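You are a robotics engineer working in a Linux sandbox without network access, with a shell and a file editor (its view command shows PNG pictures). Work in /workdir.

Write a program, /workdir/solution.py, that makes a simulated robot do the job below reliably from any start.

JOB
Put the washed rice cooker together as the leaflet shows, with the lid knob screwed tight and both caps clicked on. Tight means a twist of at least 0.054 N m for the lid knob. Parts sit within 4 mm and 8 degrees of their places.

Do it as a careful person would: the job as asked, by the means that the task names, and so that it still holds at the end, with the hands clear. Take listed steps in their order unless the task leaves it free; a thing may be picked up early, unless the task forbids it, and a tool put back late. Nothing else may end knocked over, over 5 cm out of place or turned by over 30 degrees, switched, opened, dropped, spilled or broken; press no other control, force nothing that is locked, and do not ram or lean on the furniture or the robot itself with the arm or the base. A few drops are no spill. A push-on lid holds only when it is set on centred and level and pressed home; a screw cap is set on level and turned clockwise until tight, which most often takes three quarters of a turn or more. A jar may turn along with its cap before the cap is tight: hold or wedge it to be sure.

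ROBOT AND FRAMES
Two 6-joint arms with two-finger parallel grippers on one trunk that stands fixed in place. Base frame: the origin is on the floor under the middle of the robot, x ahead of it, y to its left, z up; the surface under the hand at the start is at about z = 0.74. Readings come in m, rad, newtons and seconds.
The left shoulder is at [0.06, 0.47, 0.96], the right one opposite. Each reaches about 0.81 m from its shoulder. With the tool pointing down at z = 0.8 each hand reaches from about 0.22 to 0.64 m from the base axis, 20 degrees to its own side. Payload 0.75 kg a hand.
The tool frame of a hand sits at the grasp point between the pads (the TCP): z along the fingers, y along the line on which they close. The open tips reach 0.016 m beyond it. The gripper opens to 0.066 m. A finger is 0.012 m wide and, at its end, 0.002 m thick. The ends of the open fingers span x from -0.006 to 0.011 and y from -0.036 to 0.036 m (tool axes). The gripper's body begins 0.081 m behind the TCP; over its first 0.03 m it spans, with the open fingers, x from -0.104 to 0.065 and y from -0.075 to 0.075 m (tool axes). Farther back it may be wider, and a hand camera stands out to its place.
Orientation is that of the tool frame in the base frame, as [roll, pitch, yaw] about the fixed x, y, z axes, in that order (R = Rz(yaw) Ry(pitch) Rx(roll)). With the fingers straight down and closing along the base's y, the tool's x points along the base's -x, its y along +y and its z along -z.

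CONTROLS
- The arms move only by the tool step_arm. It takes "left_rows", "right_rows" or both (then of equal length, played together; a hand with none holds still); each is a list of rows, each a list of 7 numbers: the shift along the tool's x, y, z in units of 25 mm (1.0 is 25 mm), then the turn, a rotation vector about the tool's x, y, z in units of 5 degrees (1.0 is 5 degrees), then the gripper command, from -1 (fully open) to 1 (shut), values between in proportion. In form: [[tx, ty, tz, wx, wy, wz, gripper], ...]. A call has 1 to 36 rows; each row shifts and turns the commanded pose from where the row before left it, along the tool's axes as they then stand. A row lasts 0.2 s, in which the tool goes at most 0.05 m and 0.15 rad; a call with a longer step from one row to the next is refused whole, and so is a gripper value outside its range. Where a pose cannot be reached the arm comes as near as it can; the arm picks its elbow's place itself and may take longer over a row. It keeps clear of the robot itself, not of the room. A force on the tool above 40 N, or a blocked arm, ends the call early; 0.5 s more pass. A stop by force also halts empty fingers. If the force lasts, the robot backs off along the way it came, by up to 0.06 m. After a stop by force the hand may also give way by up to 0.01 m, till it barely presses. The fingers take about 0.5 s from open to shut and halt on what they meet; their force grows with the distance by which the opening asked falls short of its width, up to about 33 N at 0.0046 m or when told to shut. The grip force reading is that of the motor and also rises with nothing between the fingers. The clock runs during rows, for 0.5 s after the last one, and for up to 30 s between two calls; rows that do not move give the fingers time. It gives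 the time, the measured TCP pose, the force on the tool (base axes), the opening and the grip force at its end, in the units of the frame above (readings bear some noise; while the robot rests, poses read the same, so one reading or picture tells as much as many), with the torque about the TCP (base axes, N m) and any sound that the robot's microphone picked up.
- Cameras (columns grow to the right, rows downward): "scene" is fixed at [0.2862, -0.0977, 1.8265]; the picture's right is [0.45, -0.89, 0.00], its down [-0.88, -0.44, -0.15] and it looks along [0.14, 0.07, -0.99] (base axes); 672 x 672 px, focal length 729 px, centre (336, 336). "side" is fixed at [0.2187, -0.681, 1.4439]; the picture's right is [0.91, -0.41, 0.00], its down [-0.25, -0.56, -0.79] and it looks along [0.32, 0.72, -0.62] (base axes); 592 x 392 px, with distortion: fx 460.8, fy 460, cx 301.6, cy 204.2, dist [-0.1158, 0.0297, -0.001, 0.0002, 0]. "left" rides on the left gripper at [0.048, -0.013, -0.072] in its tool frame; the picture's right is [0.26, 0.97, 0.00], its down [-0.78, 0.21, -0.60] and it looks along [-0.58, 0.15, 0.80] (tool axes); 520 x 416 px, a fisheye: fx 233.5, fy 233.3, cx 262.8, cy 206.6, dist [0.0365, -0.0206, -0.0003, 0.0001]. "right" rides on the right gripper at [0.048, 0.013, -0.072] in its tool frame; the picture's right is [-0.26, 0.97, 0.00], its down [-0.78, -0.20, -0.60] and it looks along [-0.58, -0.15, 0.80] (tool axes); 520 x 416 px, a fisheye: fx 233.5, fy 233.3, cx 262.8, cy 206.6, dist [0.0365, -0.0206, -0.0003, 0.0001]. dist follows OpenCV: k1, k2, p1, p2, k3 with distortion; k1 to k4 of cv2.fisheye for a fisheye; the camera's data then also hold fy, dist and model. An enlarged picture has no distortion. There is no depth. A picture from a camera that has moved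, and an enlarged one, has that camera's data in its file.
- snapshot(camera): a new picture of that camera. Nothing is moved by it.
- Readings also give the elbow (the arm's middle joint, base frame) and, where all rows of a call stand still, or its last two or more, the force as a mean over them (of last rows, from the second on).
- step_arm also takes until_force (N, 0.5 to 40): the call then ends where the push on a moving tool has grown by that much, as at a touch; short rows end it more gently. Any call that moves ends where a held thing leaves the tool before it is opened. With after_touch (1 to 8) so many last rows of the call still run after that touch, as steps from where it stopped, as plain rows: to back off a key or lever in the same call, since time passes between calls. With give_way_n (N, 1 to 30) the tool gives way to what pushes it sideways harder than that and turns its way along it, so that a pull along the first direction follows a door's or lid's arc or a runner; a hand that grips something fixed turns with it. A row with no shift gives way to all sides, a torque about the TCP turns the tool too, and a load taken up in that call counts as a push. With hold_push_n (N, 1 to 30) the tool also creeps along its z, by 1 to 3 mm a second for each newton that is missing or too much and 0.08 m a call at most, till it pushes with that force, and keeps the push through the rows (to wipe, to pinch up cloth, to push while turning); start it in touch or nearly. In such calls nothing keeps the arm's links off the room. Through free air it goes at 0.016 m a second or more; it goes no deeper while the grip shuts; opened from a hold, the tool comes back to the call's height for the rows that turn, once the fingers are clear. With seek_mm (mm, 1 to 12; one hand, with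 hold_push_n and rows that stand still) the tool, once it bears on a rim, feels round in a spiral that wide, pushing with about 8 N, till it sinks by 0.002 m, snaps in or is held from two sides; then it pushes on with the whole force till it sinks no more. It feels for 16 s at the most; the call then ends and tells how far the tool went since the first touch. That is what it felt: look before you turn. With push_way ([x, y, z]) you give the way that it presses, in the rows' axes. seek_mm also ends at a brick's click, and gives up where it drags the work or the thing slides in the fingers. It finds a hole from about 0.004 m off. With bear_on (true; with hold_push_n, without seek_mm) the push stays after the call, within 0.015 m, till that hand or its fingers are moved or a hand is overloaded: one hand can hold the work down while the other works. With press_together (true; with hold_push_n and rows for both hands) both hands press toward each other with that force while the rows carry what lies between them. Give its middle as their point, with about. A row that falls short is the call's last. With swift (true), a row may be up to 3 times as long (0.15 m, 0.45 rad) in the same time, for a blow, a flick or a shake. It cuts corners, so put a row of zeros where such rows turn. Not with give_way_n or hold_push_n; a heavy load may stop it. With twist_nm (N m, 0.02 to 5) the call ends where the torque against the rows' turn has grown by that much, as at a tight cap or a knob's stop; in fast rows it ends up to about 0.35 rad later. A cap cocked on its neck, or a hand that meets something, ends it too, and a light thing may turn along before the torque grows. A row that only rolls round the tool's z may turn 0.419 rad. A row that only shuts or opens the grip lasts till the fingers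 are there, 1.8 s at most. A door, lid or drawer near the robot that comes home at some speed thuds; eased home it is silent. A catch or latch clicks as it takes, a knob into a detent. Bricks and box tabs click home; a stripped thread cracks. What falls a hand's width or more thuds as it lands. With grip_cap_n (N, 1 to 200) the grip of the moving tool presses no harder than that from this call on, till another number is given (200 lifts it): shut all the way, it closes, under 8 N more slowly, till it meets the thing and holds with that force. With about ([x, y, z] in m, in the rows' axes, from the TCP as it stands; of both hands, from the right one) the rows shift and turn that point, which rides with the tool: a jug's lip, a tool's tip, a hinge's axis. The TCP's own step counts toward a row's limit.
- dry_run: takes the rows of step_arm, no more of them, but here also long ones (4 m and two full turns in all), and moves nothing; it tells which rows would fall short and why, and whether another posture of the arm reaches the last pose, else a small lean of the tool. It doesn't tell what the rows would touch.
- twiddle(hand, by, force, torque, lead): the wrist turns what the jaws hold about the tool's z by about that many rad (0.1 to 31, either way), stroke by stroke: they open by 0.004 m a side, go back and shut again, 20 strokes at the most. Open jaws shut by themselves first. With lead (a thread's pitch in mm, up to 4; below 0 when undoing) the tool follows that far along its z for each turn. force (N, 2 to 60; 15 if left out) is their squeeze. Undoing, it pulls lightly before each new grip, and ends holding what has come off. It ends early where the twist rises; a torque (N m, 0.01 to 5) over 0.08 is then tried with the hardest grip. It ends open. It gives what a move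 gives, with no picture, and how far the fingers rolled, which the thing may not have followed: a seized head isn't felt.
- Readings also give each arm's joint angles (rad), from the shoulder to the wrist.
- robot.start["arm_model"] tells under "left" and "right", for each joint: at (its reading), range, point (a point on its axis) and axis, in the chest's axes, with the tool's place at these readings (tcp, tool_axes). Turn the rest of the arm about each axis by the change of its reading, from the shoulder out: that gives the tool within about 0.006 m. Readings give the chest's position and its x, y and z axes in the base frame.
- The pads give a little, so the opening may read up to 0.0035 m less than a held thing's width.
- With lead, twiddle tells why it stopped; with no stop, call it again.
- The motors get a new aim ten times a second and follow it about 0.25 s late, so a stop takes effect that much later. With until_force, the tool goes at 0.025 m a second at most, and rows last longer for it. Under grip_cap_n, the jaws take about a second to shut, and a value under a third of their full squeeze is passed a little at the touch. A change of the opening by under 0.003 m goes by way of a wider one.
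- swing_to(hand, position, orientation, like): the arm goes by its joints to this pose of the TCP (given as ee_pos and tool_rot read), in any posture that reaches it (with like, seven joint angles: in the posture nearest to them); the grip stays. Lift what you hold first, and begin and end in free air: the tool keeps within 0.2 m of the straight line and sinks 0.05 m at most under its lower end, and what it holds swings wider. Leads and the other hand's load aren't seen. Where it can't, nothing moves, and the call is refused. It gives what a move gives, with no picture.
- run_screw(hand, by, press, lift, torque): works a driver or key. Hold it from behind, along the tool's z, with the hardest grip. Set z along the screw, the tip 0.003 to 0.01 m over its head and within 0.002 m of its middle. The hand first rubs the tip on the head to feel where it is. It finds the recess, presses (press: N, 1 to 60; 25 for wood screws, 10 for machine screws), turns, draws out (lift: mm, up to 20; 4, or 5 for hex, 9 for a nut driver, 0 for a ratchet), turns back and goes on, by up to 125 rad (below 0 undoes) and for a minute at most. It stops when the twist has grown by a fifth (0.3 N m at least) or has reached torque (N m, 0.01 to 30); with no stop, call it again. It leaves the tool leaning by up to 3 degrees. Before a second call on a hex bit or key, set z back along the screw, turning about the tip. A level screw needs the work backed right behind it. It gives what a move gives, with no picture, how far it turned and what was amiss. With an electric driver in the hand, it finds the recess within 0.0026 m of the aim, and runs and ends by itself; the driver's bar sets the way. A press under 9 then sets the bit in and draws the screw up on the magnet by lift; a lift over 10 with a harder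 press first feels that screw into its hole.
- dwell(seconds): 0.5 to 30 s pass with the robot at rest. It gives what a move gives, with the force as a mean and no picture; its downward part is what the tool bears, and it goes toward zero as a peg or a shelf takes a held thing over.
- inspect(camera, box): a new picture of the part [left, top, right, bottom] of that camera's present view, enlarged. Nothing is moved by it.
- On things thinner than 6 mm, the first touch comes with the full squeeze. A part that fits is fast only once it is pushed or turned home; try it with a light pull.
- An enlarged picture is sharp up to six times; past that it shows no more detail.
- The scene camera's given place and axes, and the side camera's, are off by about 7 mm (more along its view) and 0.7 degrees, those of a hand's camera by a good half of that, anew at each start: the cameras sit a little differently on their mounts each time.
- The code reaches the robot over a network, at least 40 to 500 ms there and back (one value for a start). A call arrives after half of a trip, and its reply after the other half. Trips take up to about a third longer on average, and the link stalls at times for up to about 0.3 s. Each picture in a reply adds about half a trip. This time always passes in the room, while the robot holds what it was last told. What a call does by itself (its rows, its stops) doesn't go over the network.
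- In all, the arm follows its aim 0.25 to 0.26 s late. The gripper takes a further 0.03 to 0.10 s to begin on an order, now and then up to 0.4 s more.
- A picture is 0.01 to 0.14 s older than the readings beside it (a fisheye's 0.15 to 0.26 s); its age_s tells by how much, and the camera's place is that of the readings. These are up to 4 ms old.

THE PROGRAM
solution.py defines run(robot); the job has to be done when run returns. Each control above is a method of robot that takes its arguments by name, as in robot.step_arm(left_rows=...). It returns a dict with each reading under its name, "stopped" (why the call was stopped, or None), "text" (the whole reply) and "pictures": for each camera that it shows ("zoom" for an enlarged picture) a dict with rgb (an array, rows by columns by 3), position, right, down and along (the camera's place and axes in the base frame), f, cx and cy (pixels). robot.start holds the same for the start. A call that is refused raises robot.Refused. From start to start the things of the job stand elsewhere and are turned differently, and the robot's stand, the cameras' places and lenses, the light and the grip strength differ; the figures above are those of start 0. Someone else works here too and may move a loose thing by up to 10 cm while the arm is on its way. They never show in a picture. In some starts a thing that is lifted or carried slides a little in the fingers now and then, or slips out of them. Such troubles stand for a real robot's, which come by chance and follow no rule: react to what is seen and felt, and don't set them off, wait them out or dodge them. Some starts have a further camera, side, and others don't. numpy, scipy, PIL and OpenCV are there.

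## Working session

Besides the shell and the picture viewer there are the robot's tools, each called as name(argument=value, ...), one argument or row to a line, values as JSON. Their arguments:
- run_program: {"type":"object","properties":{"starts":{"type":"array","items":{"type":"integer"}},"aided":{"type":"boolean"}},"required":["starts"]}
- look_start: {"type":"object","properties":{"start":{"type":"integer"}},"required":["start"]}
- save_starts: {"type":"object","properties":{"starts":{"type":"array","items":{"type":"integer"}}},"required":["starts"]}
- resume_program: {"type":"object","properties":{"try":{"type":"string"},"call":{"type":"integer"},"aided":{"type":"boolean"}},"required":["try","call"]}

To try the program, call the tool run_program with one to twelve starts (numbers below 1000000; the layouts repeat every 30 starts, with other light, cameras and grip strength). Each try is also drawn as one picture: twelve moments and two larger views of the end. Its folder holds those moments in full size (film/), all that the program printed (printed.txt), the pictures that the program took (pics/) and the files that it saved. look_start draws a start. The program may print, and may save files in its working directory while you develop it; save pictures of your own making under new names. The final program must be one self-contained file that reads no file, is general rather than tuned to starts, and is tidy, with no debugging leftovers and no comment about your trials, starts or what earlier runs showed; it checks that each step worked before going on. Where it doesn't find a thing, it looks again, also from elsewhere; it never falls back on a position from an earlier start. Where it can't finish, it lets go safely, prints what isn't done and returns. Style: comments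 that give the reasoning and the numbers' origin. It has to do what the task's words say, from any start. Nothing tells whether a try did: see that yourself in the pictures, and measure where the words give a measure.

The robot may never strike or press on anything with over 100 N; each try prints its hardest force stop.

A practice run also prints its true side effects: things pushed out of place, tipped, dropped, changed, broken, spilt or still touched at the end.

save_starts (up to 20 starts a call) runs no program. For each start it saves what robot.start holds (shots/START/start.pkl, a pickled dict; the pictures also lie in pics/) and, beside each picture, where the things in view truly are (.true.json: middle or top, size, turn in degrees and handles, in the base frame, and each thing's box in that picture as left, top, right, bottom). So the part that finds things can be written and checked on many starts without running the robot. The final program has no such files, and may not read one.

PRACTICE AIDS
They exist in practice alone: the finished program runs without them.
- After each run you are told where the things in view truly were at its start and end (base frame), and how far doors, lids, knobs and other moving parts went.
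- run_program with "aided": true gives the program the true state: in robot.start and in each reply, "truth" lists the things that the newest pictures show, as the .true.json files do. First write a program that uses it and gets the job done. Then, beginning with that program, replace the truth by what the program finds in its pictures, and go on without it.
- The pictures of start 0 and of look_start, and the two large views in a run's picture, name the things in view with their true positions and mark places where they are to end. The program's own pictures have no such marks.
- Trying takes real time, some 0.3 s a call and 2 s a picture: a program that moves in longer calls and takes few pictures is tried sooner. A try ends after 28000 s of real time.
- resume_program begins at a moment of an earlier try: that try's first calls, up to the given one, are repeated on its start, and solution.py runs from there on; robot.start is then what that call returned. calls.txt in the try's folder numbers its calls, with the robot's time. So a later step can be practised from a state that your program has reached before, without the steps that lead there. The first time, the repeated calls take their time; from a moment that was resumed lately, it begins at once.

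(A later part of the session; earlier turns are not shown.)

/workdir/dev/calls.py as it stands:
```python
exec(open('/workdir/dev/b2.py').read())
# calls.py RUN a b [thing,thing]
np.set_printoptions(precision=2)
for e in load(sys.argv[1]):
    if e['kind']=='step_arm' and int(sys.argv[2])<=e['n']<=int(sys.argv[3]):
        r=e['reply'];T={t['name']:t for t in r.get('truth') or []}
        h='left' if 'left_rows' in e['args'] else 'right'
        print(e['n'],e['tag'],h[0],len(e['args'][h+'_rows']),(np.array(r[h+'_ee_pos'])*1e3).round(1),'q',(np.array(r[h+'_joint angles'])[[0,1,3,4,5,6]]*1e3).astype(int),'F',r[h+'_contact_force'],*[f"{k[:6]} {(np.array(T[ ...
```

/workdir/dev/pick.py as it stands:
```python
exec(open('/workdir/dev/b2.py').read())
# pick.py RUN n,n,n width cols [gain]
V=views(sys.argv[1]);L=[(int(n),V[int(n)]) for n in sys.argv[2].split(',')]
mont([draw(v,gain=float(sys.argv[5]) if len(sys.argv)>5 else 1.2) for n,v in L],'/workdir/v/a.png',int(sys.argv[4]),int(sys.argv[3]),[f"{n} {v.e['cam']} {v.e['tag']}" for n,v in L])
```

View /workdir/v/a.png

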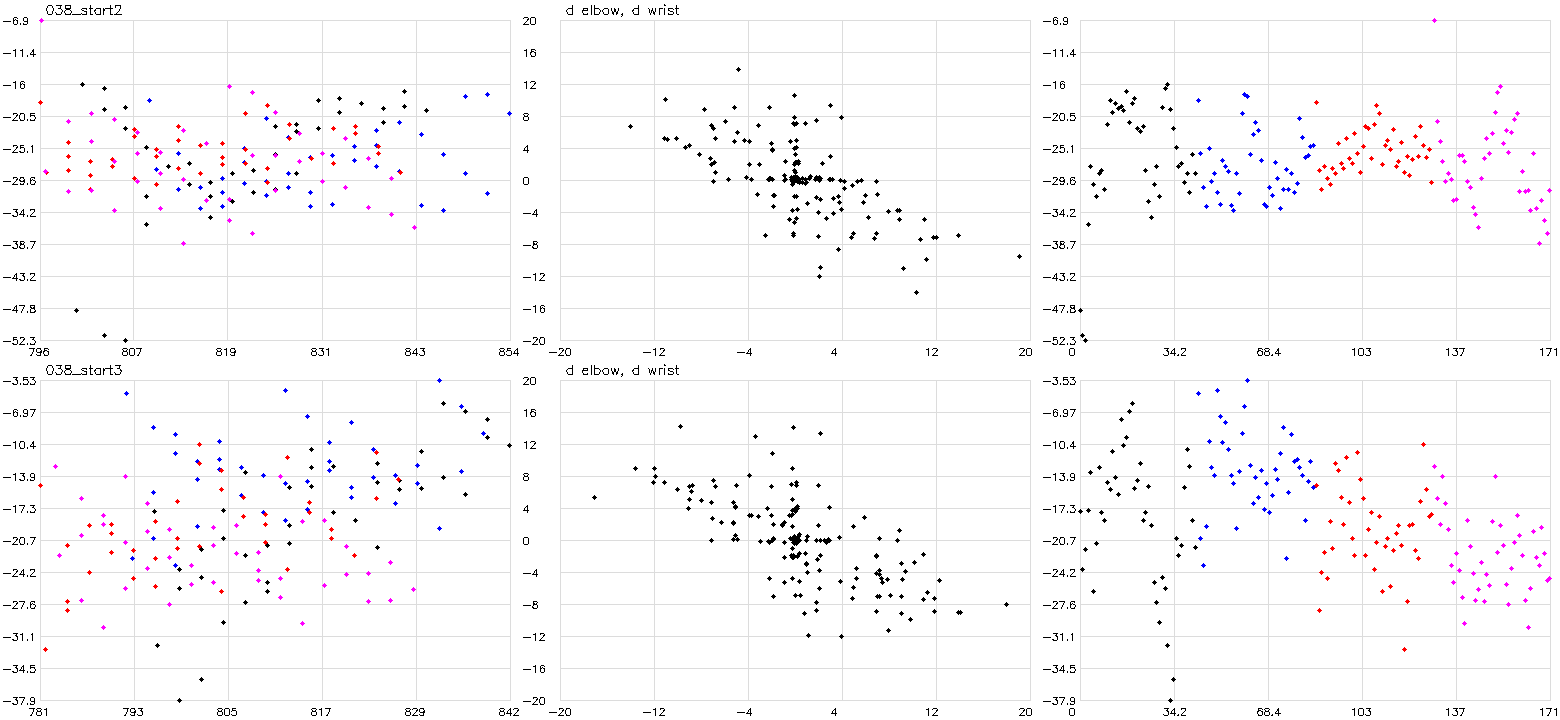

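```bash
cd /workdir && awk -F'[][ ]' '$2>=509 && $2<=560' runs/037_start66/notes.txt | cut -c1-110 | head -28; python3 dev/calls.py 037_start66 504 535 "paddle holder,rice cooker" | cut -c1-170; grep -h " held " runs/037_start6[026]/notes.txt | cut -c1-90 | awk '{gsub(/[][]/," ");if ($7>2||$7<-2||$9>2.5||$9<-2.5||$11>100||$11<-100) print}'; python3 dev/pick.py 037_start66 498,508,509,621,622,671 480 3 1.3
```

```text
[509 827s] held 0.43 0.56 186 [  3.4  -0.3  -5.3  14.8 310.    1.9]
[509 827s] base cooker 0.35 384 [ 0.7  0.3 -0.5  3.7 -0.  -4.3]
[509 827s] room [0.2 0.3 0.3] free 20.0 elbow 0.81
[519 861s] peck 0 [0. 0.] hover [ -0.3   0.6 -30.1   5.8 -34.1 -37.5]
[520 865s]    sink [ -2.4   0.6 -30.    5.2 -24.2 -34.6] balk 3.4 Fz 1.8
[521 869s]    sink [ -3.    0.5 -27.8   0.4 -24.1 -26.6] balk 1.3 Fz 1.5
[522 873s]    sink [ -2.8   0.4 -25.8  -4.9 -27.3 -16.6] balk 1.5 Fz 7.6
[523 879s]    sink [ -3.2   0.3 -25.6  -5.8  -7.1  -2.1] balk 11.3 Fz 12.2
[530 904s] peck 1 [-0.4 -0.5] hover [  0.2  -0.4 -26.7   1.8 -24.2 -27.7]
[531 907s]    sink [ -1.5  -0.5 -26.5   1.6 -17.3 -21.9] balk 3.2 Fz 3.0
[532 911s]    sink [ -2.1  -0.6 -25.9  -6.2 -17.9 -13.6] balk 6.1 Fz 9.7
[538 933s] peck 2 [ 0.6 -0. ] hover [ -0.1  -0.3 -28.4   0.2 -26.3 -25.9]
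[539 937s]    sink [ -4.   -0.3 -27.7   0.9  -5.3 -20.7] balk 2.8 Fz 2.4
[540 940s]    sink [ -3.2  -0.1 -26.   -7.5 -18.3  -8.4] balk 1.8 Fz 5.8
[541 942s]    sink [ -3.   -0.1 -26.   -7.5 -18.3  -9.4] balk 5.3 Fz 7.4
[542 945s]    sink [ -2.9  -0.4 -25.9  -7.9  -8.2 -12.7] balk 8.7 Fz 8.0
[549 964s] peck 3 [-0.4  0.8] hover [ -0.3   0.2 -27.3   2.8 -22.6 -27.2]
[550 967s]    sink [ -2.2   0.3 -26.8   4.2 -17.5 -19.8] balk 3.0 Fz 3.2
[551 970s]    sink [ -2.6   0.  -26.2  -1.  -14.1 -18.9] balk 5.9 Fz 6.0
[552 973s]    sink [ -3.1   0.1 -26.   -7.3 -17.2 -11.8] balk 9.2 Fz 10.1
[560 991s] peck 4 [-0.1 -1.4] hover [ -0.1  -0.2 -27.7  -0.7 -34.3 -32.4]
504 pick r 7 [ 296.4 -108.5  823.2] q [1196  780 1321 -452 1560 2471] F [0.2, -0.3, -3.3] paddle [ 297 -110  798] y116 t1 rice c [500 115 802] y-92 t0 
505 put r 30 [507.9  -2.7 902.3] q [  654   906   785   579  1115 -1045] F [2.3, 1.0, 2.9] paddle [508   7 880] y-91 t1 rice c [500 115 802] y-92 t0 
506 put r 4 [509.2  -3.2 889.5] q [  651   920   803   590  1091 -1056] F [2.9, 3.4, 2.5] paddle [509   6 868] y-92 t1 rice c [500 115 802] y-92 t0 
507 put r 3 [510.2  -3.4 888.4] q [  651   920   805   588  1086 -1056] F [-1.7, -0.5, -0.5] paddle [510   6 866] y-92 t1 rice c [500 115 802] y-92 t0 
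510 put r 8 [523.1  -7.7 883. ] q [  586   920   923   883   986 -1307] F [5.8, 2.8, 1.1] paddle [523   4 861] y-93 t11 rice c [500 115 802] y-92 t0 
511 put r 4 [519.6  -8.2 875.1] q [  571   918   998  1026   958 -1461] F [5.1, 2.4, 1.1] paddle [519   5 854] y-92 t15 rice c [500 115 802] y-92 t0 
512 put r 3 [515.5  -8.3 874.4] q [  569   918  1010  1052   974 -1492] F [1.2, -0.1, 0.0] paddle [515   5 853] y-91 t16 rice c [500 115 802] y-92 t0 
513 put r 3 [514.4  -8.5 873.6] q [  569   918  1014  1059   976 -1504] F [4.7, -0.4, 1.3] paddle [514   5 852] y-90 t16 rice c [500 115 802] y-92 t0 
514 put r 3 [513.7  -8.5 874. ] q [  567   918  1014  1065   981 -1508] F [1.0, -1.2, 0.7] paddle [513   5 853] y-90 t17 rice c [500 115 802] y-92 t0 
515 put r 3 [512.9  -8.8 871.9] q [  567   918  1028  1084   974 -1524] F [1.7, -2.7, 2.1] paddle [512   5 850] y-90 t17 rice c [500 115 802] y-92 t0 
516 put r 3 [512.8  -8.8 871.8] q [  567   918  1028  1084   974 -1532] F [0.9, -4.0, 0.1] paddle [512   5 850] y-90 t17 rice c [500 115 802] y-92 t0 
517 put r 3 [513.   -8.7 871.9] q [  565   918  1028  1084   974 -1531] F [-5.9, -7.7, -0.5] paddle [512   5 850] y-90 t17 rice c [500 115 802] y-92 t0 
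518 put r 3 [513.1  -8.7 872.2] q [  565   918  1026  1087   976 -1534] F [-5.1, -8.8, -0.2] paddle [512   5 851] y-90 t17 rice c [500 115 802] y-92 t0 
519 put r 3 [513.2  -8.7 872.4] q [  565   920  1026  1087   976 -1534] F [-7.0, -8.5, 0.1] paddle [512   5 851] y-90 t17 rice c [500 115 802] y-92 t0 
520 put r 3 [514.9  -8.7 872.3] q [  565   918  1028  1091   967 -1543] F [2.2, -4.6, 1.8] paddle [514   5 851] y-90 t17 rice c [500 115 802] y-92 t0 
521 put r 3 [515.4  -8.7 870.1] q [  565   918  1038  1103   955 -1555] F [5.1, -3.7, 1.5] paddle [515   5 849] y-91 t17 rice c [500 115 802] y-92 t0 
522 put r 3 [515.3  -8.7 868.1] q [  565   918  1051  1119   944 -1564] F [7.6, -5.4, 7.6] paddle [515   5 847] y-91 t18 rice c [500 116 802] y-92 t0 
523 put r 4 [514.8  -8.4 867.9] q [  571   901  1086  1134   909 -1590] F [4.7, -8.4, 12.2] paddle [514   5 847] y-92 t18 rice c [500 116 802] y-92 t0 
524 put r 4 [510.2  -8.5 868.5] q [  571   904  1075  1119   941 -1580] F [-5.6, -9.5, 2.9] paddle [509   5 847] y-90 t17 rice c [500 116 802] y-92 t0 
525 put r 3 [510.3  -8.4 868.5] q [  571   904  1072  1117   941 -1574] F [-10.1, -12.2, 3.1] paddle [510   5 847] y-91 t17 rice c [500 116 802] y-92 t0 
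526 put r 3 [510.5  -8.3 868.5] q [  571   906  1072  1117   941 -1574] F [-10.3, -13.0, 3.4] paddle [510   5 847] y-91 t17 rice c [500 116 802] y-92 t0 
527 put r 3 [511.4  -8.1 868.8] q [  571   909  1061  1112   946 -1571] F [-11.9, -13.4, 2.6] paddle [511   5 847] y-90 t17 rice c [500 116 802] y-92 t0 
528 put r 3 [511.7  -8.1 868.8] q [  571   909  1061  1112   946 -1569] F [-10.4, -11.6, 0.8] paddle [511   5 847] y-90 t17 rice c [500 116 802] y-92 t0 
529 put r 3 [511.9  -8.1 868.8] q [  571   911  1059  1110   946 -1567] F [-9.9, -9.9, 0.6] paddle [511   5 847] y-90 t17 rice c [500 116 802] y-92 t0 
530 put r 3 [511.9  -8.1 869.1] q [  569   911  1056  1108   949 -1564] F [-10.1, -9.1, 0.6] paddle [511   5 848] y-90 t17 rice c [500 116 802] y-92 t0 
531 put r 3 [513.3  -8.  868.8] q [  569   911  1058  1112   941 -1569] F [-0.8, -7.3, 3.0] paddle [513   5 847] y-91 t17 rice c [500 116 802] y-92 t0 
532 put r 3 [513.9  -8.1 868.2] q [  569   911  1066  1127   934 -1580] F [2.2, -8.3, 9.7] paddle [513   5 847] y-91 t18 rice c [500 116 802] y-92 t0 
533 put r 3 [513.3  -8.4 868.5] q [  567   911  1065  1127   941 -1578] F [-6.0, -7.1, 1.9] paddle [513   5 847] y-91 t18 rice c [500 116 802] y-92 t0 
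534 put r 3 [513.   -8.2 868.5] q [  569   911  1061  1117   941 -1566] F [-3.0, -7.1, 2.0] paddle [512   5 847] y-91 t17 rice c [500 116 802] y-92 t0 
535 put r 3 [511.1  -7.9 869. ] q [  571   911  1052  1103   953 -1560] F [-9.1, -9.7, 0.5] paddle [510   5 847] y-90 t17 rice c [500 116 802] y-92 t0 
 200 297s  held 0.19 0.42 158   -0.7   6.4  13.  -70.6   6.8  37.9 
 563 1016s  held 0.78 0.88 20   -2.7   0.7   3.9 -28.3  31.1  -0.9 
 661 1201s  held 0.47 0.52 200   -1.4   0.2   6.1  28.6 -22.4  41.5 
 714 1268s  held 0.44 0.53 184   10.    2.2  -6.   24.8 144.7  57.1 
 167 251s  held 0.51 0.51 131  -0.6 -7.5  6.8 84.7  1.9 10.4 
 592 1259s     >> stopped in row 3 (left hand): the held thing left the tool; the commande
 592 1259s  TROUBLE stopped in row 3 (left hand): the held thing left the tool; the comman
 654 1371s  held 0.51 0.64 37  -2.2 -0.5  3.4 13.6 38.2 17.  
 766 1667s     >> stopped in row 21 (left hand): the held thing left the tool; the command
 766 1667s  TROUBLE stopped in row 21 (left hand): the held thing left the tool; the comma
 825 1867s     >> stopped in row 22 (left hand): the held thing left the tool; the command
 825 1867s  TROUBLE stopped in row 22 (left hand): the held thing left the tool; the comma
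 1145 2630s  held 0.46 0.46 58   2.7 -1.5  2.4 10.8 27.   6.4 
 88 130s  held 0.81 0.85 72    0.8   0.1   4.3  -6.  152.5  -1.2 
 162 227s  held 0.51 0.51 160   -1.8  -6.3   3.4  67.2 -12.3   8.2 
 509 827s  held 0.43 0.56 186    3.4  -0.3  -5.3  14.8 310.    1.9 
 622 1095s  held 0.56 0.61 139    2.4   0.4  -1.3 -12.5 207.4  -0.4 
 755 1293s  held 0.43 0.43 67   2.3 -1.1  1.9  1.5 17.8 10.8 
```

View /workdir/v/a.png

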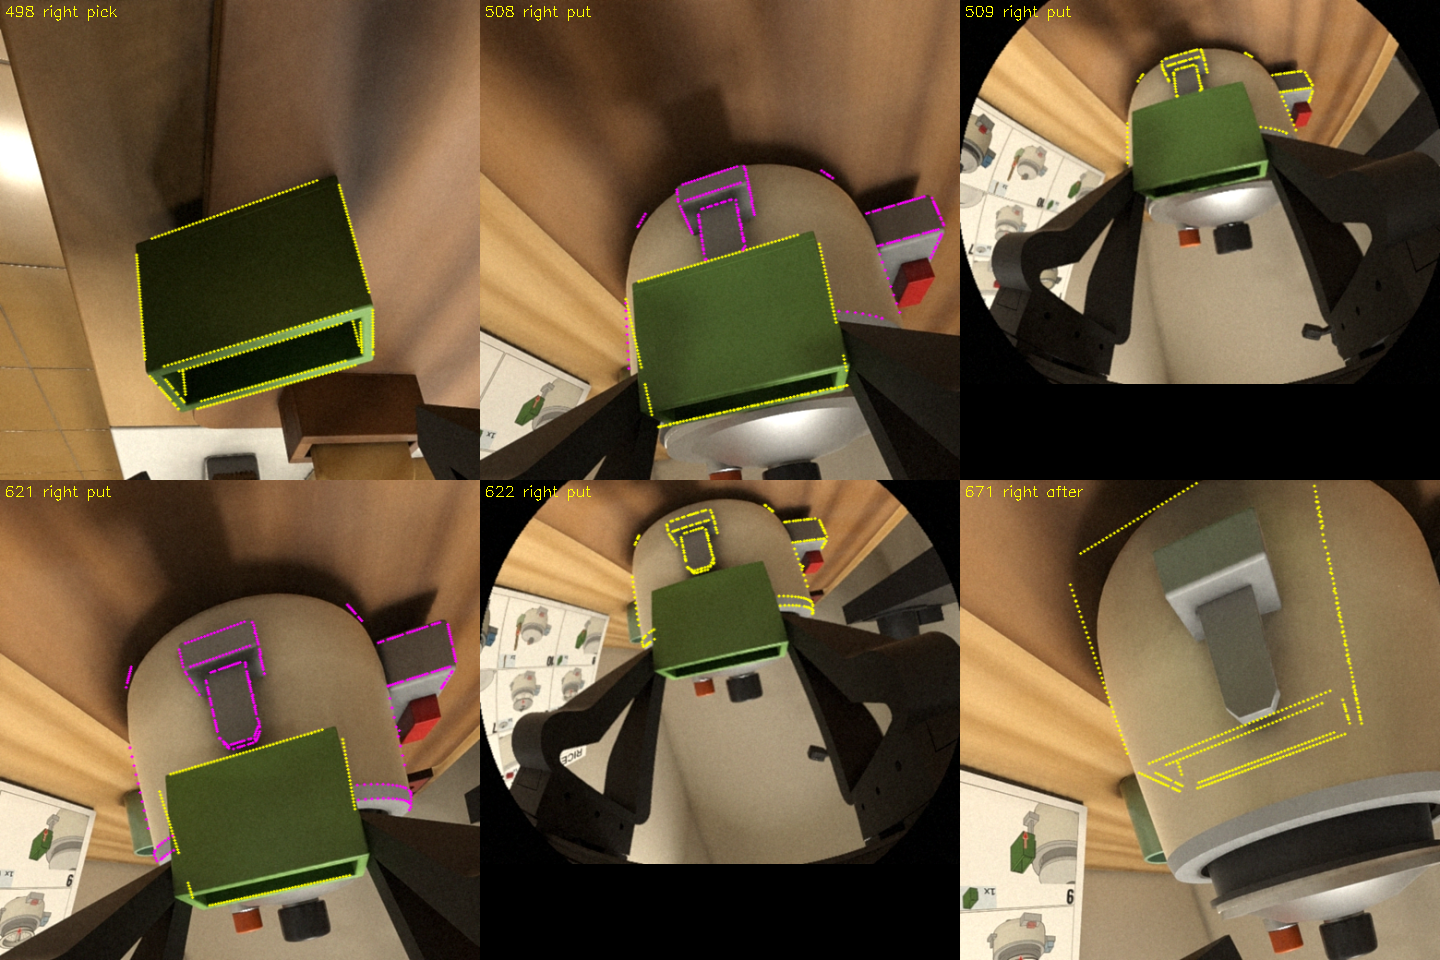

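```bash
cd /workdir; wc -l src/*.py; cat src/80_hands.py
```

```text
   101 src/10_math.py
   165 src/20_shape.py
   220 src/30_view.py
   340 src/40_arm.py
    75 src/50_things.py
    66 src/55_room.py
   151 src/60_cell.py
   196 src/70_plan.py
   126 src/74_find.py
   210 src/75_survey.py
   240 src/80_hands.py
   180 src/90_job.py
  2070 total


# ---------------------------------------------------------------- handling parts

KNOB_HOLD = 17.5 * MM  # high on the knob, so that the fingers pass over the vent and its cap


class Hands(Survey):
    """Takes parts, sets them down, presses and turns them."""

    def hand_views(self, arm, point, radius, wide=False, load=None):
        """An enlarged picture of a ball, and the whole picture if that is asked for or the ball is too near."""
        close = arm.close_view(point, radius)
        wide = wide or not close or radius > 0.6 * norm(point - arm.eye_pose()[:3, 3])
        views = [view for view in (close, wide and arm.view()) if view]
        for view in views:
            view.screens += self.screens(point, load and load.name) + ([(load.shape, view.tool @ load.pose)] if load else [])
        return views

    def sight_part(self, arm, part, loose):
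        """Finds a part anew with the camera of the hand that is over it. A loose one may lean or stand at another height."""
        views = self.hand_views(arm, part.centre, part.radius + 0.014)
        spread = sizes([3, 3, 2 if loose else 0.6], [5 if loose else 0.4] * 2 + [0.1 if part.order > 2 else 6])
        spread = doubts(part.pose, frame(part.pose[:3, :3], part.centre) if part.order > 2 and tilt(part.pose) < 1 else
                        shift(part.centre), spread)
        fit = locate(views, part.shape, [part.pose], spread, 0.008, level=True)
        note('look', part.name, round(fit.score, 2), fit.count, gap(part.pose, fit.pose) * 1e3); mark(views, part.shape, fit.pose)
        if fit.score < SEEN:
            raise Trouble(f'the {part.name} is not where it should be')
        part.pose = fit.pose

    def widest(self, part, tool, width, least):
        """The widest opening around a part that leaves the fingers room."""
        openings = np.minimum(width + np.linspace(WIDE_GAP, least, 5), OPEN)
        free = np.array([clearance(tool[None], hand_balls(o), self.obstacles(part.name), 2.5 * MM)[0] for o in openings])
        return openings[(free > free[-1] - 0.3 * MM).argmax()]

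    def come_over(self, arm, tool, load=None):
        for other in self.arms:
            if other is not arm:
                self.park(other)
        self.travel(arm, arm.solve(tool), load, pace=0.03 if load else 0.045)

    def take(self, part, move):
        """Lifts a part and gives it as it sits in the hand; None if a close look calls for another grasp."""
        arm, planned = move.arm, part.pose
        TAG[0] = 'pick'
        arm.opening = self.widest(part, move.pick, move.width, TIGHT_GAP)
        self.come_over(arm, backed(move.pick, 0.04))
        self.sight_part(arm, part, loose=not part.lies_flat)
        tool = part.pose @ move.grasp
        free = clearance(tool[None], hand_balls(move.width + TIGHT_GAP), self.obstacles(part.name))[0]
        if norm(gap(planned, part.pose)[3:]) > 12 * DEG or arm.room(arm.solve(tool)) < -0.03 or free < -1.5 * MM:
            return None
        miss = arm.lower(tool, PAD, 0.5 * MM, within=1.2 * MM, way=way_out(tool))
        note('pick miss', miss * 1e3)
        arm.grip(move.width)
        st(arm, 'shut')
        # Shutting centres the part between the pads and turns it square to them.
        off = gap(shift(PAD), inverse(tool) @ arm.pose() @ shift(PAD)) * [1, 0, 1, 0, 1, 0]
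        held = part.at(inverse(move.grasp @ nudged(shift(PAD), off) @ shift(-PAD)))
        self.in_hand = arm, held, part.pose
        sunk = part.name == 'paddle' or norm(part.centre[:2] - self.home(part)[:2, 3]) < 0.02
        arm.line(raised(arm.pose(), max(0.03, sunk * part.depth + 0.015)), pace=0.012)
        st(arm, 'lifted')
        arm.check_hold(move.width)
        return held

    def sight_held(self, views, held):
        """Finds how the part sits in the fingers: it may have slid between the pads, or turned about their line."""
        view = views[-1] if held.radius > 0.05 else views[0]
        pads = view.tool @ shift(PAD)

        def fit_from(dx, dz, angle):
            pose = pads @ frame(turns(Y, angle * DEG), [dx * MM, 0, dz * MM]) @ shift(-PAD) @ held.pose
            spread = doubts(pose, pads, sizes([1.5, 0.4, 1.5], [2, 5, 2]))
            fit = refine([view], held.shape, pose, spread, (20, 14, 9, 6, 4, 3))
            return fit.score - 0.03 * bool(dx or dz or angle), fit

        fits = [fit_from(*start) for start in itertools.product((0, -4, 4), (0, -4, 4), (0, -10, 10))]
        if max(worth for worth, _ in fits) < 0.35:
            fits += [fit_from(*start) for start in itertools.product((-9, -4, 0, 4, 9), (-9, 0, 5, 10), (-32, -20, 0, 20, 32))]
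        fit = max(fits, key=lambda f: f[0])[1]
        note('held', round(fits[0][1].score, 2), round(fit.score, 2), fit.count, gap(held.pose, inverse(view.tool) @ fit.pose) * 1e3); mark([view], held.shape, fit.pose)
        if fit.score < SEEN:
            raise Trouble(f'the {held.name} sits askew in the fingers')
        held.pose = inverse(view.tool) @ fit.pose
        for view in views:
            view.screens[-1] = (held.shape, view.tool @ held.pose)

    def sight_base(self, views, part):
        """How far the thing that will carry the part is seen from where it should be, as this arm has it."""
        base = self.things[part.base]
        wobble = 3 if part.name == 'paddle' else 0.5  # the holder hangs loosely on its tongue
        spread = sizes([2, 2, 1], [wobble, wobble, 0.01 if base.order > 2 else 1.5])
        fit = refine(views, base.shape, base.pose, doubts(base.pose, shift(base.centre), spread), (14, 9, 6, 4, 3))
        note('base', base.name, round(fit.score, 2), fit.count, gap(base.pose, fit.pose) * 1e3); mark(views, base.shape, fit.pose)
        if fit.score < SEEN and base.order <= 2:  # the round ones are mostly hidden by what goes into them
            raise Trouble(f'the {base.name} is not where it should be')
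        return fit.pose @ inverse(base.pose) if fit.score > SEEN else np.eye(4)

    def put(self, part, move, held):
        """Brings the held part over its goal, looks at both, and lets it down."""
        arm, goal = move.arm, move.goal
        fitting = norm((goal - self.home(part))[:3, 3]) < 0.01
        depth = part.depth * fitting
        TAG[0] = 'put'
        for each in self.arms:
            each.heard = ''

        def look():
            arm.check_hold(move.width)
            views = self.hand_views(arm, carry(arm.pose() @ held.pose, held.middle * [1, 1, 0.3]), part.radius + 0.025, fitting, held)
            self.sight_held(views, held)
            return views

        if fitting:
            self.tried.add(part.name)
        self.come_over(arm, raised(goal @ inverse(held.pose), depth + 0.028), held)
        for _ in range(4):
            arm.lower(goal @ inverse(held.pose), held.pose[:3, 3], depth + 0.014, within=3 * MM)
            views = look()
            aim = upright(self.sight_base(views, part) @ goal, depth) if fitting else goal
            tool = aim @ inverse(held.pose)
            way = np.array([raised(goal @ inverse(held.pose), height) for height in (0, depth / 2, depth)])
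            free = clearance(way, hand_balls(move.width), self.obstacles(part.name)).min()
            note('room', arm.room(arm.solve(way)), 'free %.1f' % (free * 1e3), 'elbow %.2f' % arm.joints[2])
            if arm.room(arm.solve(way)).min() < -0.06 or free < -1 * MM:
                raise Trouble(f'the {part.name} has turned too far in the fingers')
            if self.seat(arm, tool, held.pose[:3, 3], depth):
                if not (fitting and part.proud):
                    break
                # A small part that has merely been pushed back in the fingers would fall off when let go.
                look()
                if carry(arm.pose(), held.pose[:3, 3])[2] - aim[2, 3] < depth - 3 * MM:
                    break
            arm.line(raised(tool, depth + 0.028), pace=0.012)
        else:
            raise Trouble(f'the {part.name} would not go in')
        part.pose, part.lies_flat = goal @ inverse(aim) @ upright(arm.pose() @ held.pose, 0) if fitting else goal, not fitting
        part.pose[2, 3] = goal[2, 3]
        self.let_go(arm, part, move.width)
        TAG[0] = 'after'
        self.sight_part(arm, part, loose=fitting)

    def seat(self, arm, goal, foot, depth):
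        """Lets a part down. Where it meets a rim, it is lifted and tried again a little aside. Tells whether it is in."""
        # A picture tells least along its line of sight, so the search is widest that way.
        sight = turns(Z, heading(goal[:3, 3] - arm.eye_pose(goal)[:3, 3]))
        height, wedged = depth, 0
        for peck in range(9):
            aside = turns(Z, 2.4 * peck)[:, 0] * np.sqrt(peck)  # turns of the golden angle cover a disc evenly
            aim = shift(sight @ (aside * [0.7 * MM, 0.4 * MM, 0])) @ goal
            miss = arm.lower(aim, foot, height + 2.5 * MM, within=0.5 * MM if depth < 0.012 or peck else 1 * MM)
            note('peck', peck, (aim - goal)[:2, 3] * 1e3, 'hover', miss * 1e3)
            height = arm.sink(aim, foot, depth - 3 * MM)
            wedged += height < depth - 4 * MM
            if height < 3 * MM or wedged > 2 or not depth:
                return True
        return False

    def let_go(self, arm, part, width):
        arm.set_fingers(self.widest(part, arm.pose(), width, DROP_GAP))
        self.in_hand = None
        st(arm, 'open')
        arm.line(backed(arm.pose(), 0.04), pace=0.012)

    def press(self, cap):
        """Presses on a cap with the shut fingertips, harder and harder till it snaps."""
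        # The switch stands out beyond the foot of the light cooker, which tips unless the push is drawn inward.
        outer = cap.base == 'cooker'
        inward = self.things['cooker'].pose[:3, 0] * 1.2 * MM * outer
        spot = (2 * outer, 0, cap.high[2] / MM + 7.7)  # the tips reach 7.7 mm below the pads' middle
        presser = Part(cap.name, cap.shape, cap.base, (0, 0, 0), 0, 1, [(spot, axis, 0, 0) for axis in around(12)])
        place = self.home(cap)
        place[2, 3] += 1.4 * MM  # so high a cap stands until it snaps
        moves = cheapest([station(self.arms, presser, place, 0.02)] * 2, self.obstacles(cap.name), most=1)
        if not moves:
            raise Trouble(f'the {cap.name} is out of reach')
        arm, tool = moves[0].arm, moves[0].pick
        note('press', desc(moves[0]))
        TAG[0] = 'press'
        arm.opening = 0.004
        self.come_over(arm, raised(tool, 0.03))
        arm.lower(tool, PAD, 2 * MM, within=1.2 * MM)
        for push in range(4, 23, 3):
            miss = arm.miss(tool, PAD) * [1, 1, 0, 1, 1, 1]
            miss[:3] += inward * (push > 4)
            arm.creep(miss, PAD, push=push)
            note('push', push, arm.miss(tool, PAD) * 1e3); st(arm)
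            if 'snap' in arm.heard or arm.miss(tool, PAD)[2] > 6 * MM:  # so low, the cooker tips or the tips slid off
                break
        arm.line(raised(arm.pose(), 0.04), pace=0.006)
        if 'snap' not in arm.heard:
            raise Trouble(f'the {cap.name} did not click')

    def sweep(self, point):
        """The arm and the poses of the widest stroke about a point, anticlockwise and 3 degrees apart.

        The knob is too far off for a hand that points straight down, so the hand leans and swings round it.
        """
        best = -np.inf, None, None
        for arm, lean in itertools.product(self.arms, np.arange(20, 66, 5) * DEG):
            courses = heading(point - carry(arm.origin, arm.shoulder)) + np.arange(-60, 61, 3) * DEG
            tools = tool_pose(point, courses, lean) @ shift(-PAD)
            able = np.minimum(*[arm.room(arm.solve(raised(tools, height))) for height in (0, 0.02)]) > 0.1
            able &= clearance(tools, hand_balls(0.044), self.obstacles('lid knob', 'lid', 'vent cap')) > 0.008
            first, last = np.flatnonzero(np.r_[True, ~able[:21]])[-1], 20 + np.flatnonzero(np.r_[~able[20:], True])[0]
            if (last - first) * 3 * DEG - 0.6 * lean > best[0] and last - first > 3:
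                best = (last - first) * 3 * DEG - 0.6 * lean, arm, tools[first:last]
        if best[1] is None:
            raise Trouble('the knob is out of reach')
        return best[1:]

    def turn_knob(self, axis, angle, push):
        """Turns the knob about an upright axis, stroke by stroke, pressing it down. Gives how far the hand turned it."""
        point = axis + Z * KNOB_HOLD
        arm, tools = self.sweep(point)
        span = (len(tools) - 1) * 3 * DEG
        strokes = int(np.ceil(abs(angle) / span))
        middle = spin(Z * span / 2) @ shift(-point) @ tools[0]
        path = frame(turns(Z, np.linspace(-0.5, 0.5, len(tools)) * angle / strokes), point) @ middle
        note('strokes', arm.name, strokes, angle / strokes / DEG, 'lean', 180 - tilt(path[0]) / DEG)
        arm.opening, turned = 0.044, 0.0
        self.come_over(arm, raised(path[0], 0.03))
        for stroke in range(strokes):
            if stroke:
                arm.follow(arm.solve(raised(path[::-1], 6 * MM)))
            miss = arm.lower(path[0], PAD, 1 * MM, within=1.5 * MM)
            arm.grip(0.032)
            arm.creep(np.zeros(6), PAD, push=push)
            st(arm, 'push')
            before = arm.pose()
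            arm.follow(arm.solve(raised(path[1:], -miss[2])), pace=0.024 if abs(angle) > 0.5 else 0.006, push=push)
            st(arm, 'turn')
            turned += gap(before, arm.pose())[5]
            arm.follow([arm.joints])
            arm.set_fingers(0.044)
        arm.line(raised(arm.pose(), 0.03), pace=0.012)
        return turned
```

```bash
cd /workdir; cat src/90_job.py
```

```text
# ---------------------------------------------------------------- the job

THREAD = 1080 * DEG  # the knob starts 3 mm above its seat and sinks 1 mm a turn


class Job(Hands):
    """Fits the parts in the leaflet's order and checks each."""

    def __init__(self, robot):
        super().__init__(robot)
        self.fast = set()  # the caps that have snapped, and the knob once it is tight
        self.wound = 0.0  # how far the knob has been screwed on

    def prepare(self):
        """Finds the cooker, learns the arms' errors, and finds the parts, the large ones first."""
        for arm in self.arms:
            arm.follow([self.rest_joints(arm)])
        if not any(self.find_cooker(radius) for radius in (0.09, 0.05, 0.14)):
            raise Trouble('the cooker is not to be seen')
        self.things['unknown'] = Thing('unknown', Shape().block(cuboid(-300, 200, -400, 400, 0, 150), spacing=0), np.eye(4))
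        for arm in self.arms:
            self.calibrate(arm)
            self.park(arm)
        del self.things['unknown']
        TAG[0] = 'survey'
        for part in sorted(self.parts, key=lambda part: -part.radius):
            with contextlib.suppress(Trouble):  # it is looked for again when its turn comes
                self.find(part)

    def bring_home(self, part):
        """Makes the next move that the part needs."""
        goal = raised(self.home(part), part.proud)
        if part.name == 'lid':
            goal = goal @ spin(Z * 3 * DEG)  # the knob will drag it round by about as much
        moves = plan(self.arms, part, self.obstacles(part.name), goal)
        if part.name == 'vent cap' and (not moves or moves[-1].cost > VENT_LIMIT) and abs(self.lid_turn()) < 0.5:
            return self.screw(self.handy_turn(part))
        if not moves:
            raise Trouble(f'no way to take the {part.name} to its place')
        note('=====', part.name, *[desc(m) for m in moves])
        try:
            held = self.take(part, moves[0])
            if held:
                self.put(part, moves[0], held)
        except Trouble:
            part.shun(moves[0].row)
            raise

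    def lid_turn(self):
        return wrap(heading(self.things['lid'].pose[:3, 0]) - heading(self.things['cooker'].pose[:3, 0]))

    def handy_turn(self, cap):
        """Behind the knob the vent may be out of reach. This is the turn of the lid that brings it best to hand."""
        lid, costs = self.things['lid'], {}
        for angle in np.array([-60, 60, -90, 90, -120, 120]) * DEG:
            turned = lid.at(lid.pose @ spin(Z * (angle - self.lid_turn())))
            goal = raised(turned.pose @ inverse(lid.home) @ cap.home, cap.proud)
            moves = plan(self.arms, cap, self.obstacles(cap.name, 'lid') + [turned], goal)
            costs[angle] = sum(move.cost + MOVE_COST for move in moves) + abs(angle) if moves else np.inf
        note('handy', costs)
        return min(costs, key=costs.get)

    def screw(self, wanted=0.0):
        """Screws the knob tight, and leaves the lid centred and at the wanted turn.

        The lid is held by nothing but its friction under the hand's push, so it turns along as soon as the twist
        passes that friction's. This shows that the knob is tight and keeps the thread from harm.
        """
        lid, knob, cooker = (self.things[name] for name in ('lid', 'lid knob', 'cooker'))
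        TAG[0] = 'screw'
        self.sight_lid()
        aside, proven = np.zeros(3), False
        for _ in range(16):
            before, off_centre = self.lid_turn(), (lid.pose - cooker.pose)[:3, 3] * [1, 1, 0]
            off = wrap(before - wanted)
            if proven and abs(off) < (10 if wanted else 3) * DEG and (wanted or norm(off_centre) < 2 * MM):
                return
            if knob.name not in self.fast:
                angle, push = -np.clip(max(THREAD - self.wound + 5 * DEG, (self.wound - THREAD) / 2), 15 * DEG, 330 * DEG), 6
            elif off > 4 * DEG:
                angle, push = -off, 10
            else:  # back, with no push, to a little beyond its place, so that the last turn is a tightening one
                angle, push = 8 * DEG - off, 0
            axis = np.r_[cooker.pose[:2, 3], knob.home[2, 3]] + aside
            turned = self.turn_knob(axis, angle, push)
            self.sight_lid()
            followed = wrap(self.lid_turn() - before - turned / 2) + turned / 2
            self.wound -= turned - followed
            note('TURNED', np.array([turned, followed, self.wound, self.lid_turn()]) / DEG, 'centre', (lid.pose - cooker.pose)[:2, 3] * 1e3); tr(self)
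            proven = angle < 0 and push > 6 and followed / turned > 0.6
            if followed / turned > 0.6 or -followed > 4 * DEG - 0.02 * turned:
                self.fast.add(knob.name)
            else:
                self.fast.discard(knob.name)
            aside = np.clip(aside - 0.5 * (lid.pose - cooker.pose)[:3, 3] * [1, 1, 0], -3 * MM, 3 * MM)
        raise Trouble('the knob would not come tight with the lid in place')

    def fasten(self, part):
        """Screws or clicks on a part that sits in its place."""
        if part.name == 'lid knob' and part.name not in self.fast:
            self.screw()
        if part.name.endswith('cap') and part.name not in self.fast:
            if not any('snap' in arm.heard for arm in self.arms):
                self.press(part)
            self.fast.add(part.name)
        if part.name == 'vent cap' and abs(self.lid_turn()) > 4 * DEG:
            self.screw()

    def fit(self, part):
        """Goes on with a part until it is in its place and fast. Tells whether it is."""
        look = self.check
        for arm in self.arms:
            arm.heard = ''
        for _ in range(12):
            try:
                if look:
                    TAG[0] = 'check'
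                    self.check_cooker()
                    look(part)
                    look = None
                if self.seated(part):
                    self.settle(part)
                    self.fasten(part)
                    return True
                self.fast.discard(part.name)
                self.bring_home(part)
            except (Trouble, self.robot.Refused) as trouble:
                print(f'{part.name}: {trouble}; looking again'); note('TROUBLE', trouble)
                self.recover()
                look = self.find
        return False

    def work(self):
        """Fits all parts, then looks over the ones that show. Gives the names of those that are not done."""
        done = {'cooker': True}
        for part in self.parts:
            done[part.name] = done[part.base] and self.fit(part)
            note('FIT', part.name, done[part.name], self.fast); tr(self, part.name); save_state(self, f's{self.parts.index(part) + 1}.pkl')
        for part in self.parts:
            if done[part.name] and part.name not in ('inner pot', 'steam basket', 'lid'):
                done[part.name] = self.fit(part)
        return [name for name in done if not done[name]]

    def recover(self):
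        """Sets down what a hand still holds where it came from, and frees both hands."""
        if self.in_hand:
            arm, held, origin = self.in_hand
            self.in_hand = None
            try:
                arm.check_hold(arm.width)
                tool = origin @ inverse(held.pose)
                arm.line(raised(arm.pose(), held.depth + 0.01), pace=0.012)
                self.come_over(arm, raised(tool, held.depth + 0.02), held)
                arm.lower(tool, PAD, 1.5 * MM)
            except Trouble:
                pass
        for arm in self.arms:
            for _ in range(3):
                try:
                    if not self.parked(arm):
                        arm.set_fingers(arm.width + 0.008)
                        arm.line(backed(arm.pose(), 0.04), pace=0.012)
                        self.park(arm)
                    break
                except Trouble:
                    pass


def run(robot):
    job = Job(robot)
    try:
        job.prepare()
        left = job.work()
    except (Trouble, robot.Refused) as trouble:
        print(f'Stopped: {trouble}.')
        left = [part.name for part in job.parts if not job.seated(part)]
    job.recover()
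    print('Not done: ' + ', '.join(left) + '.' if left else 'The rice cooker is put together.')
```

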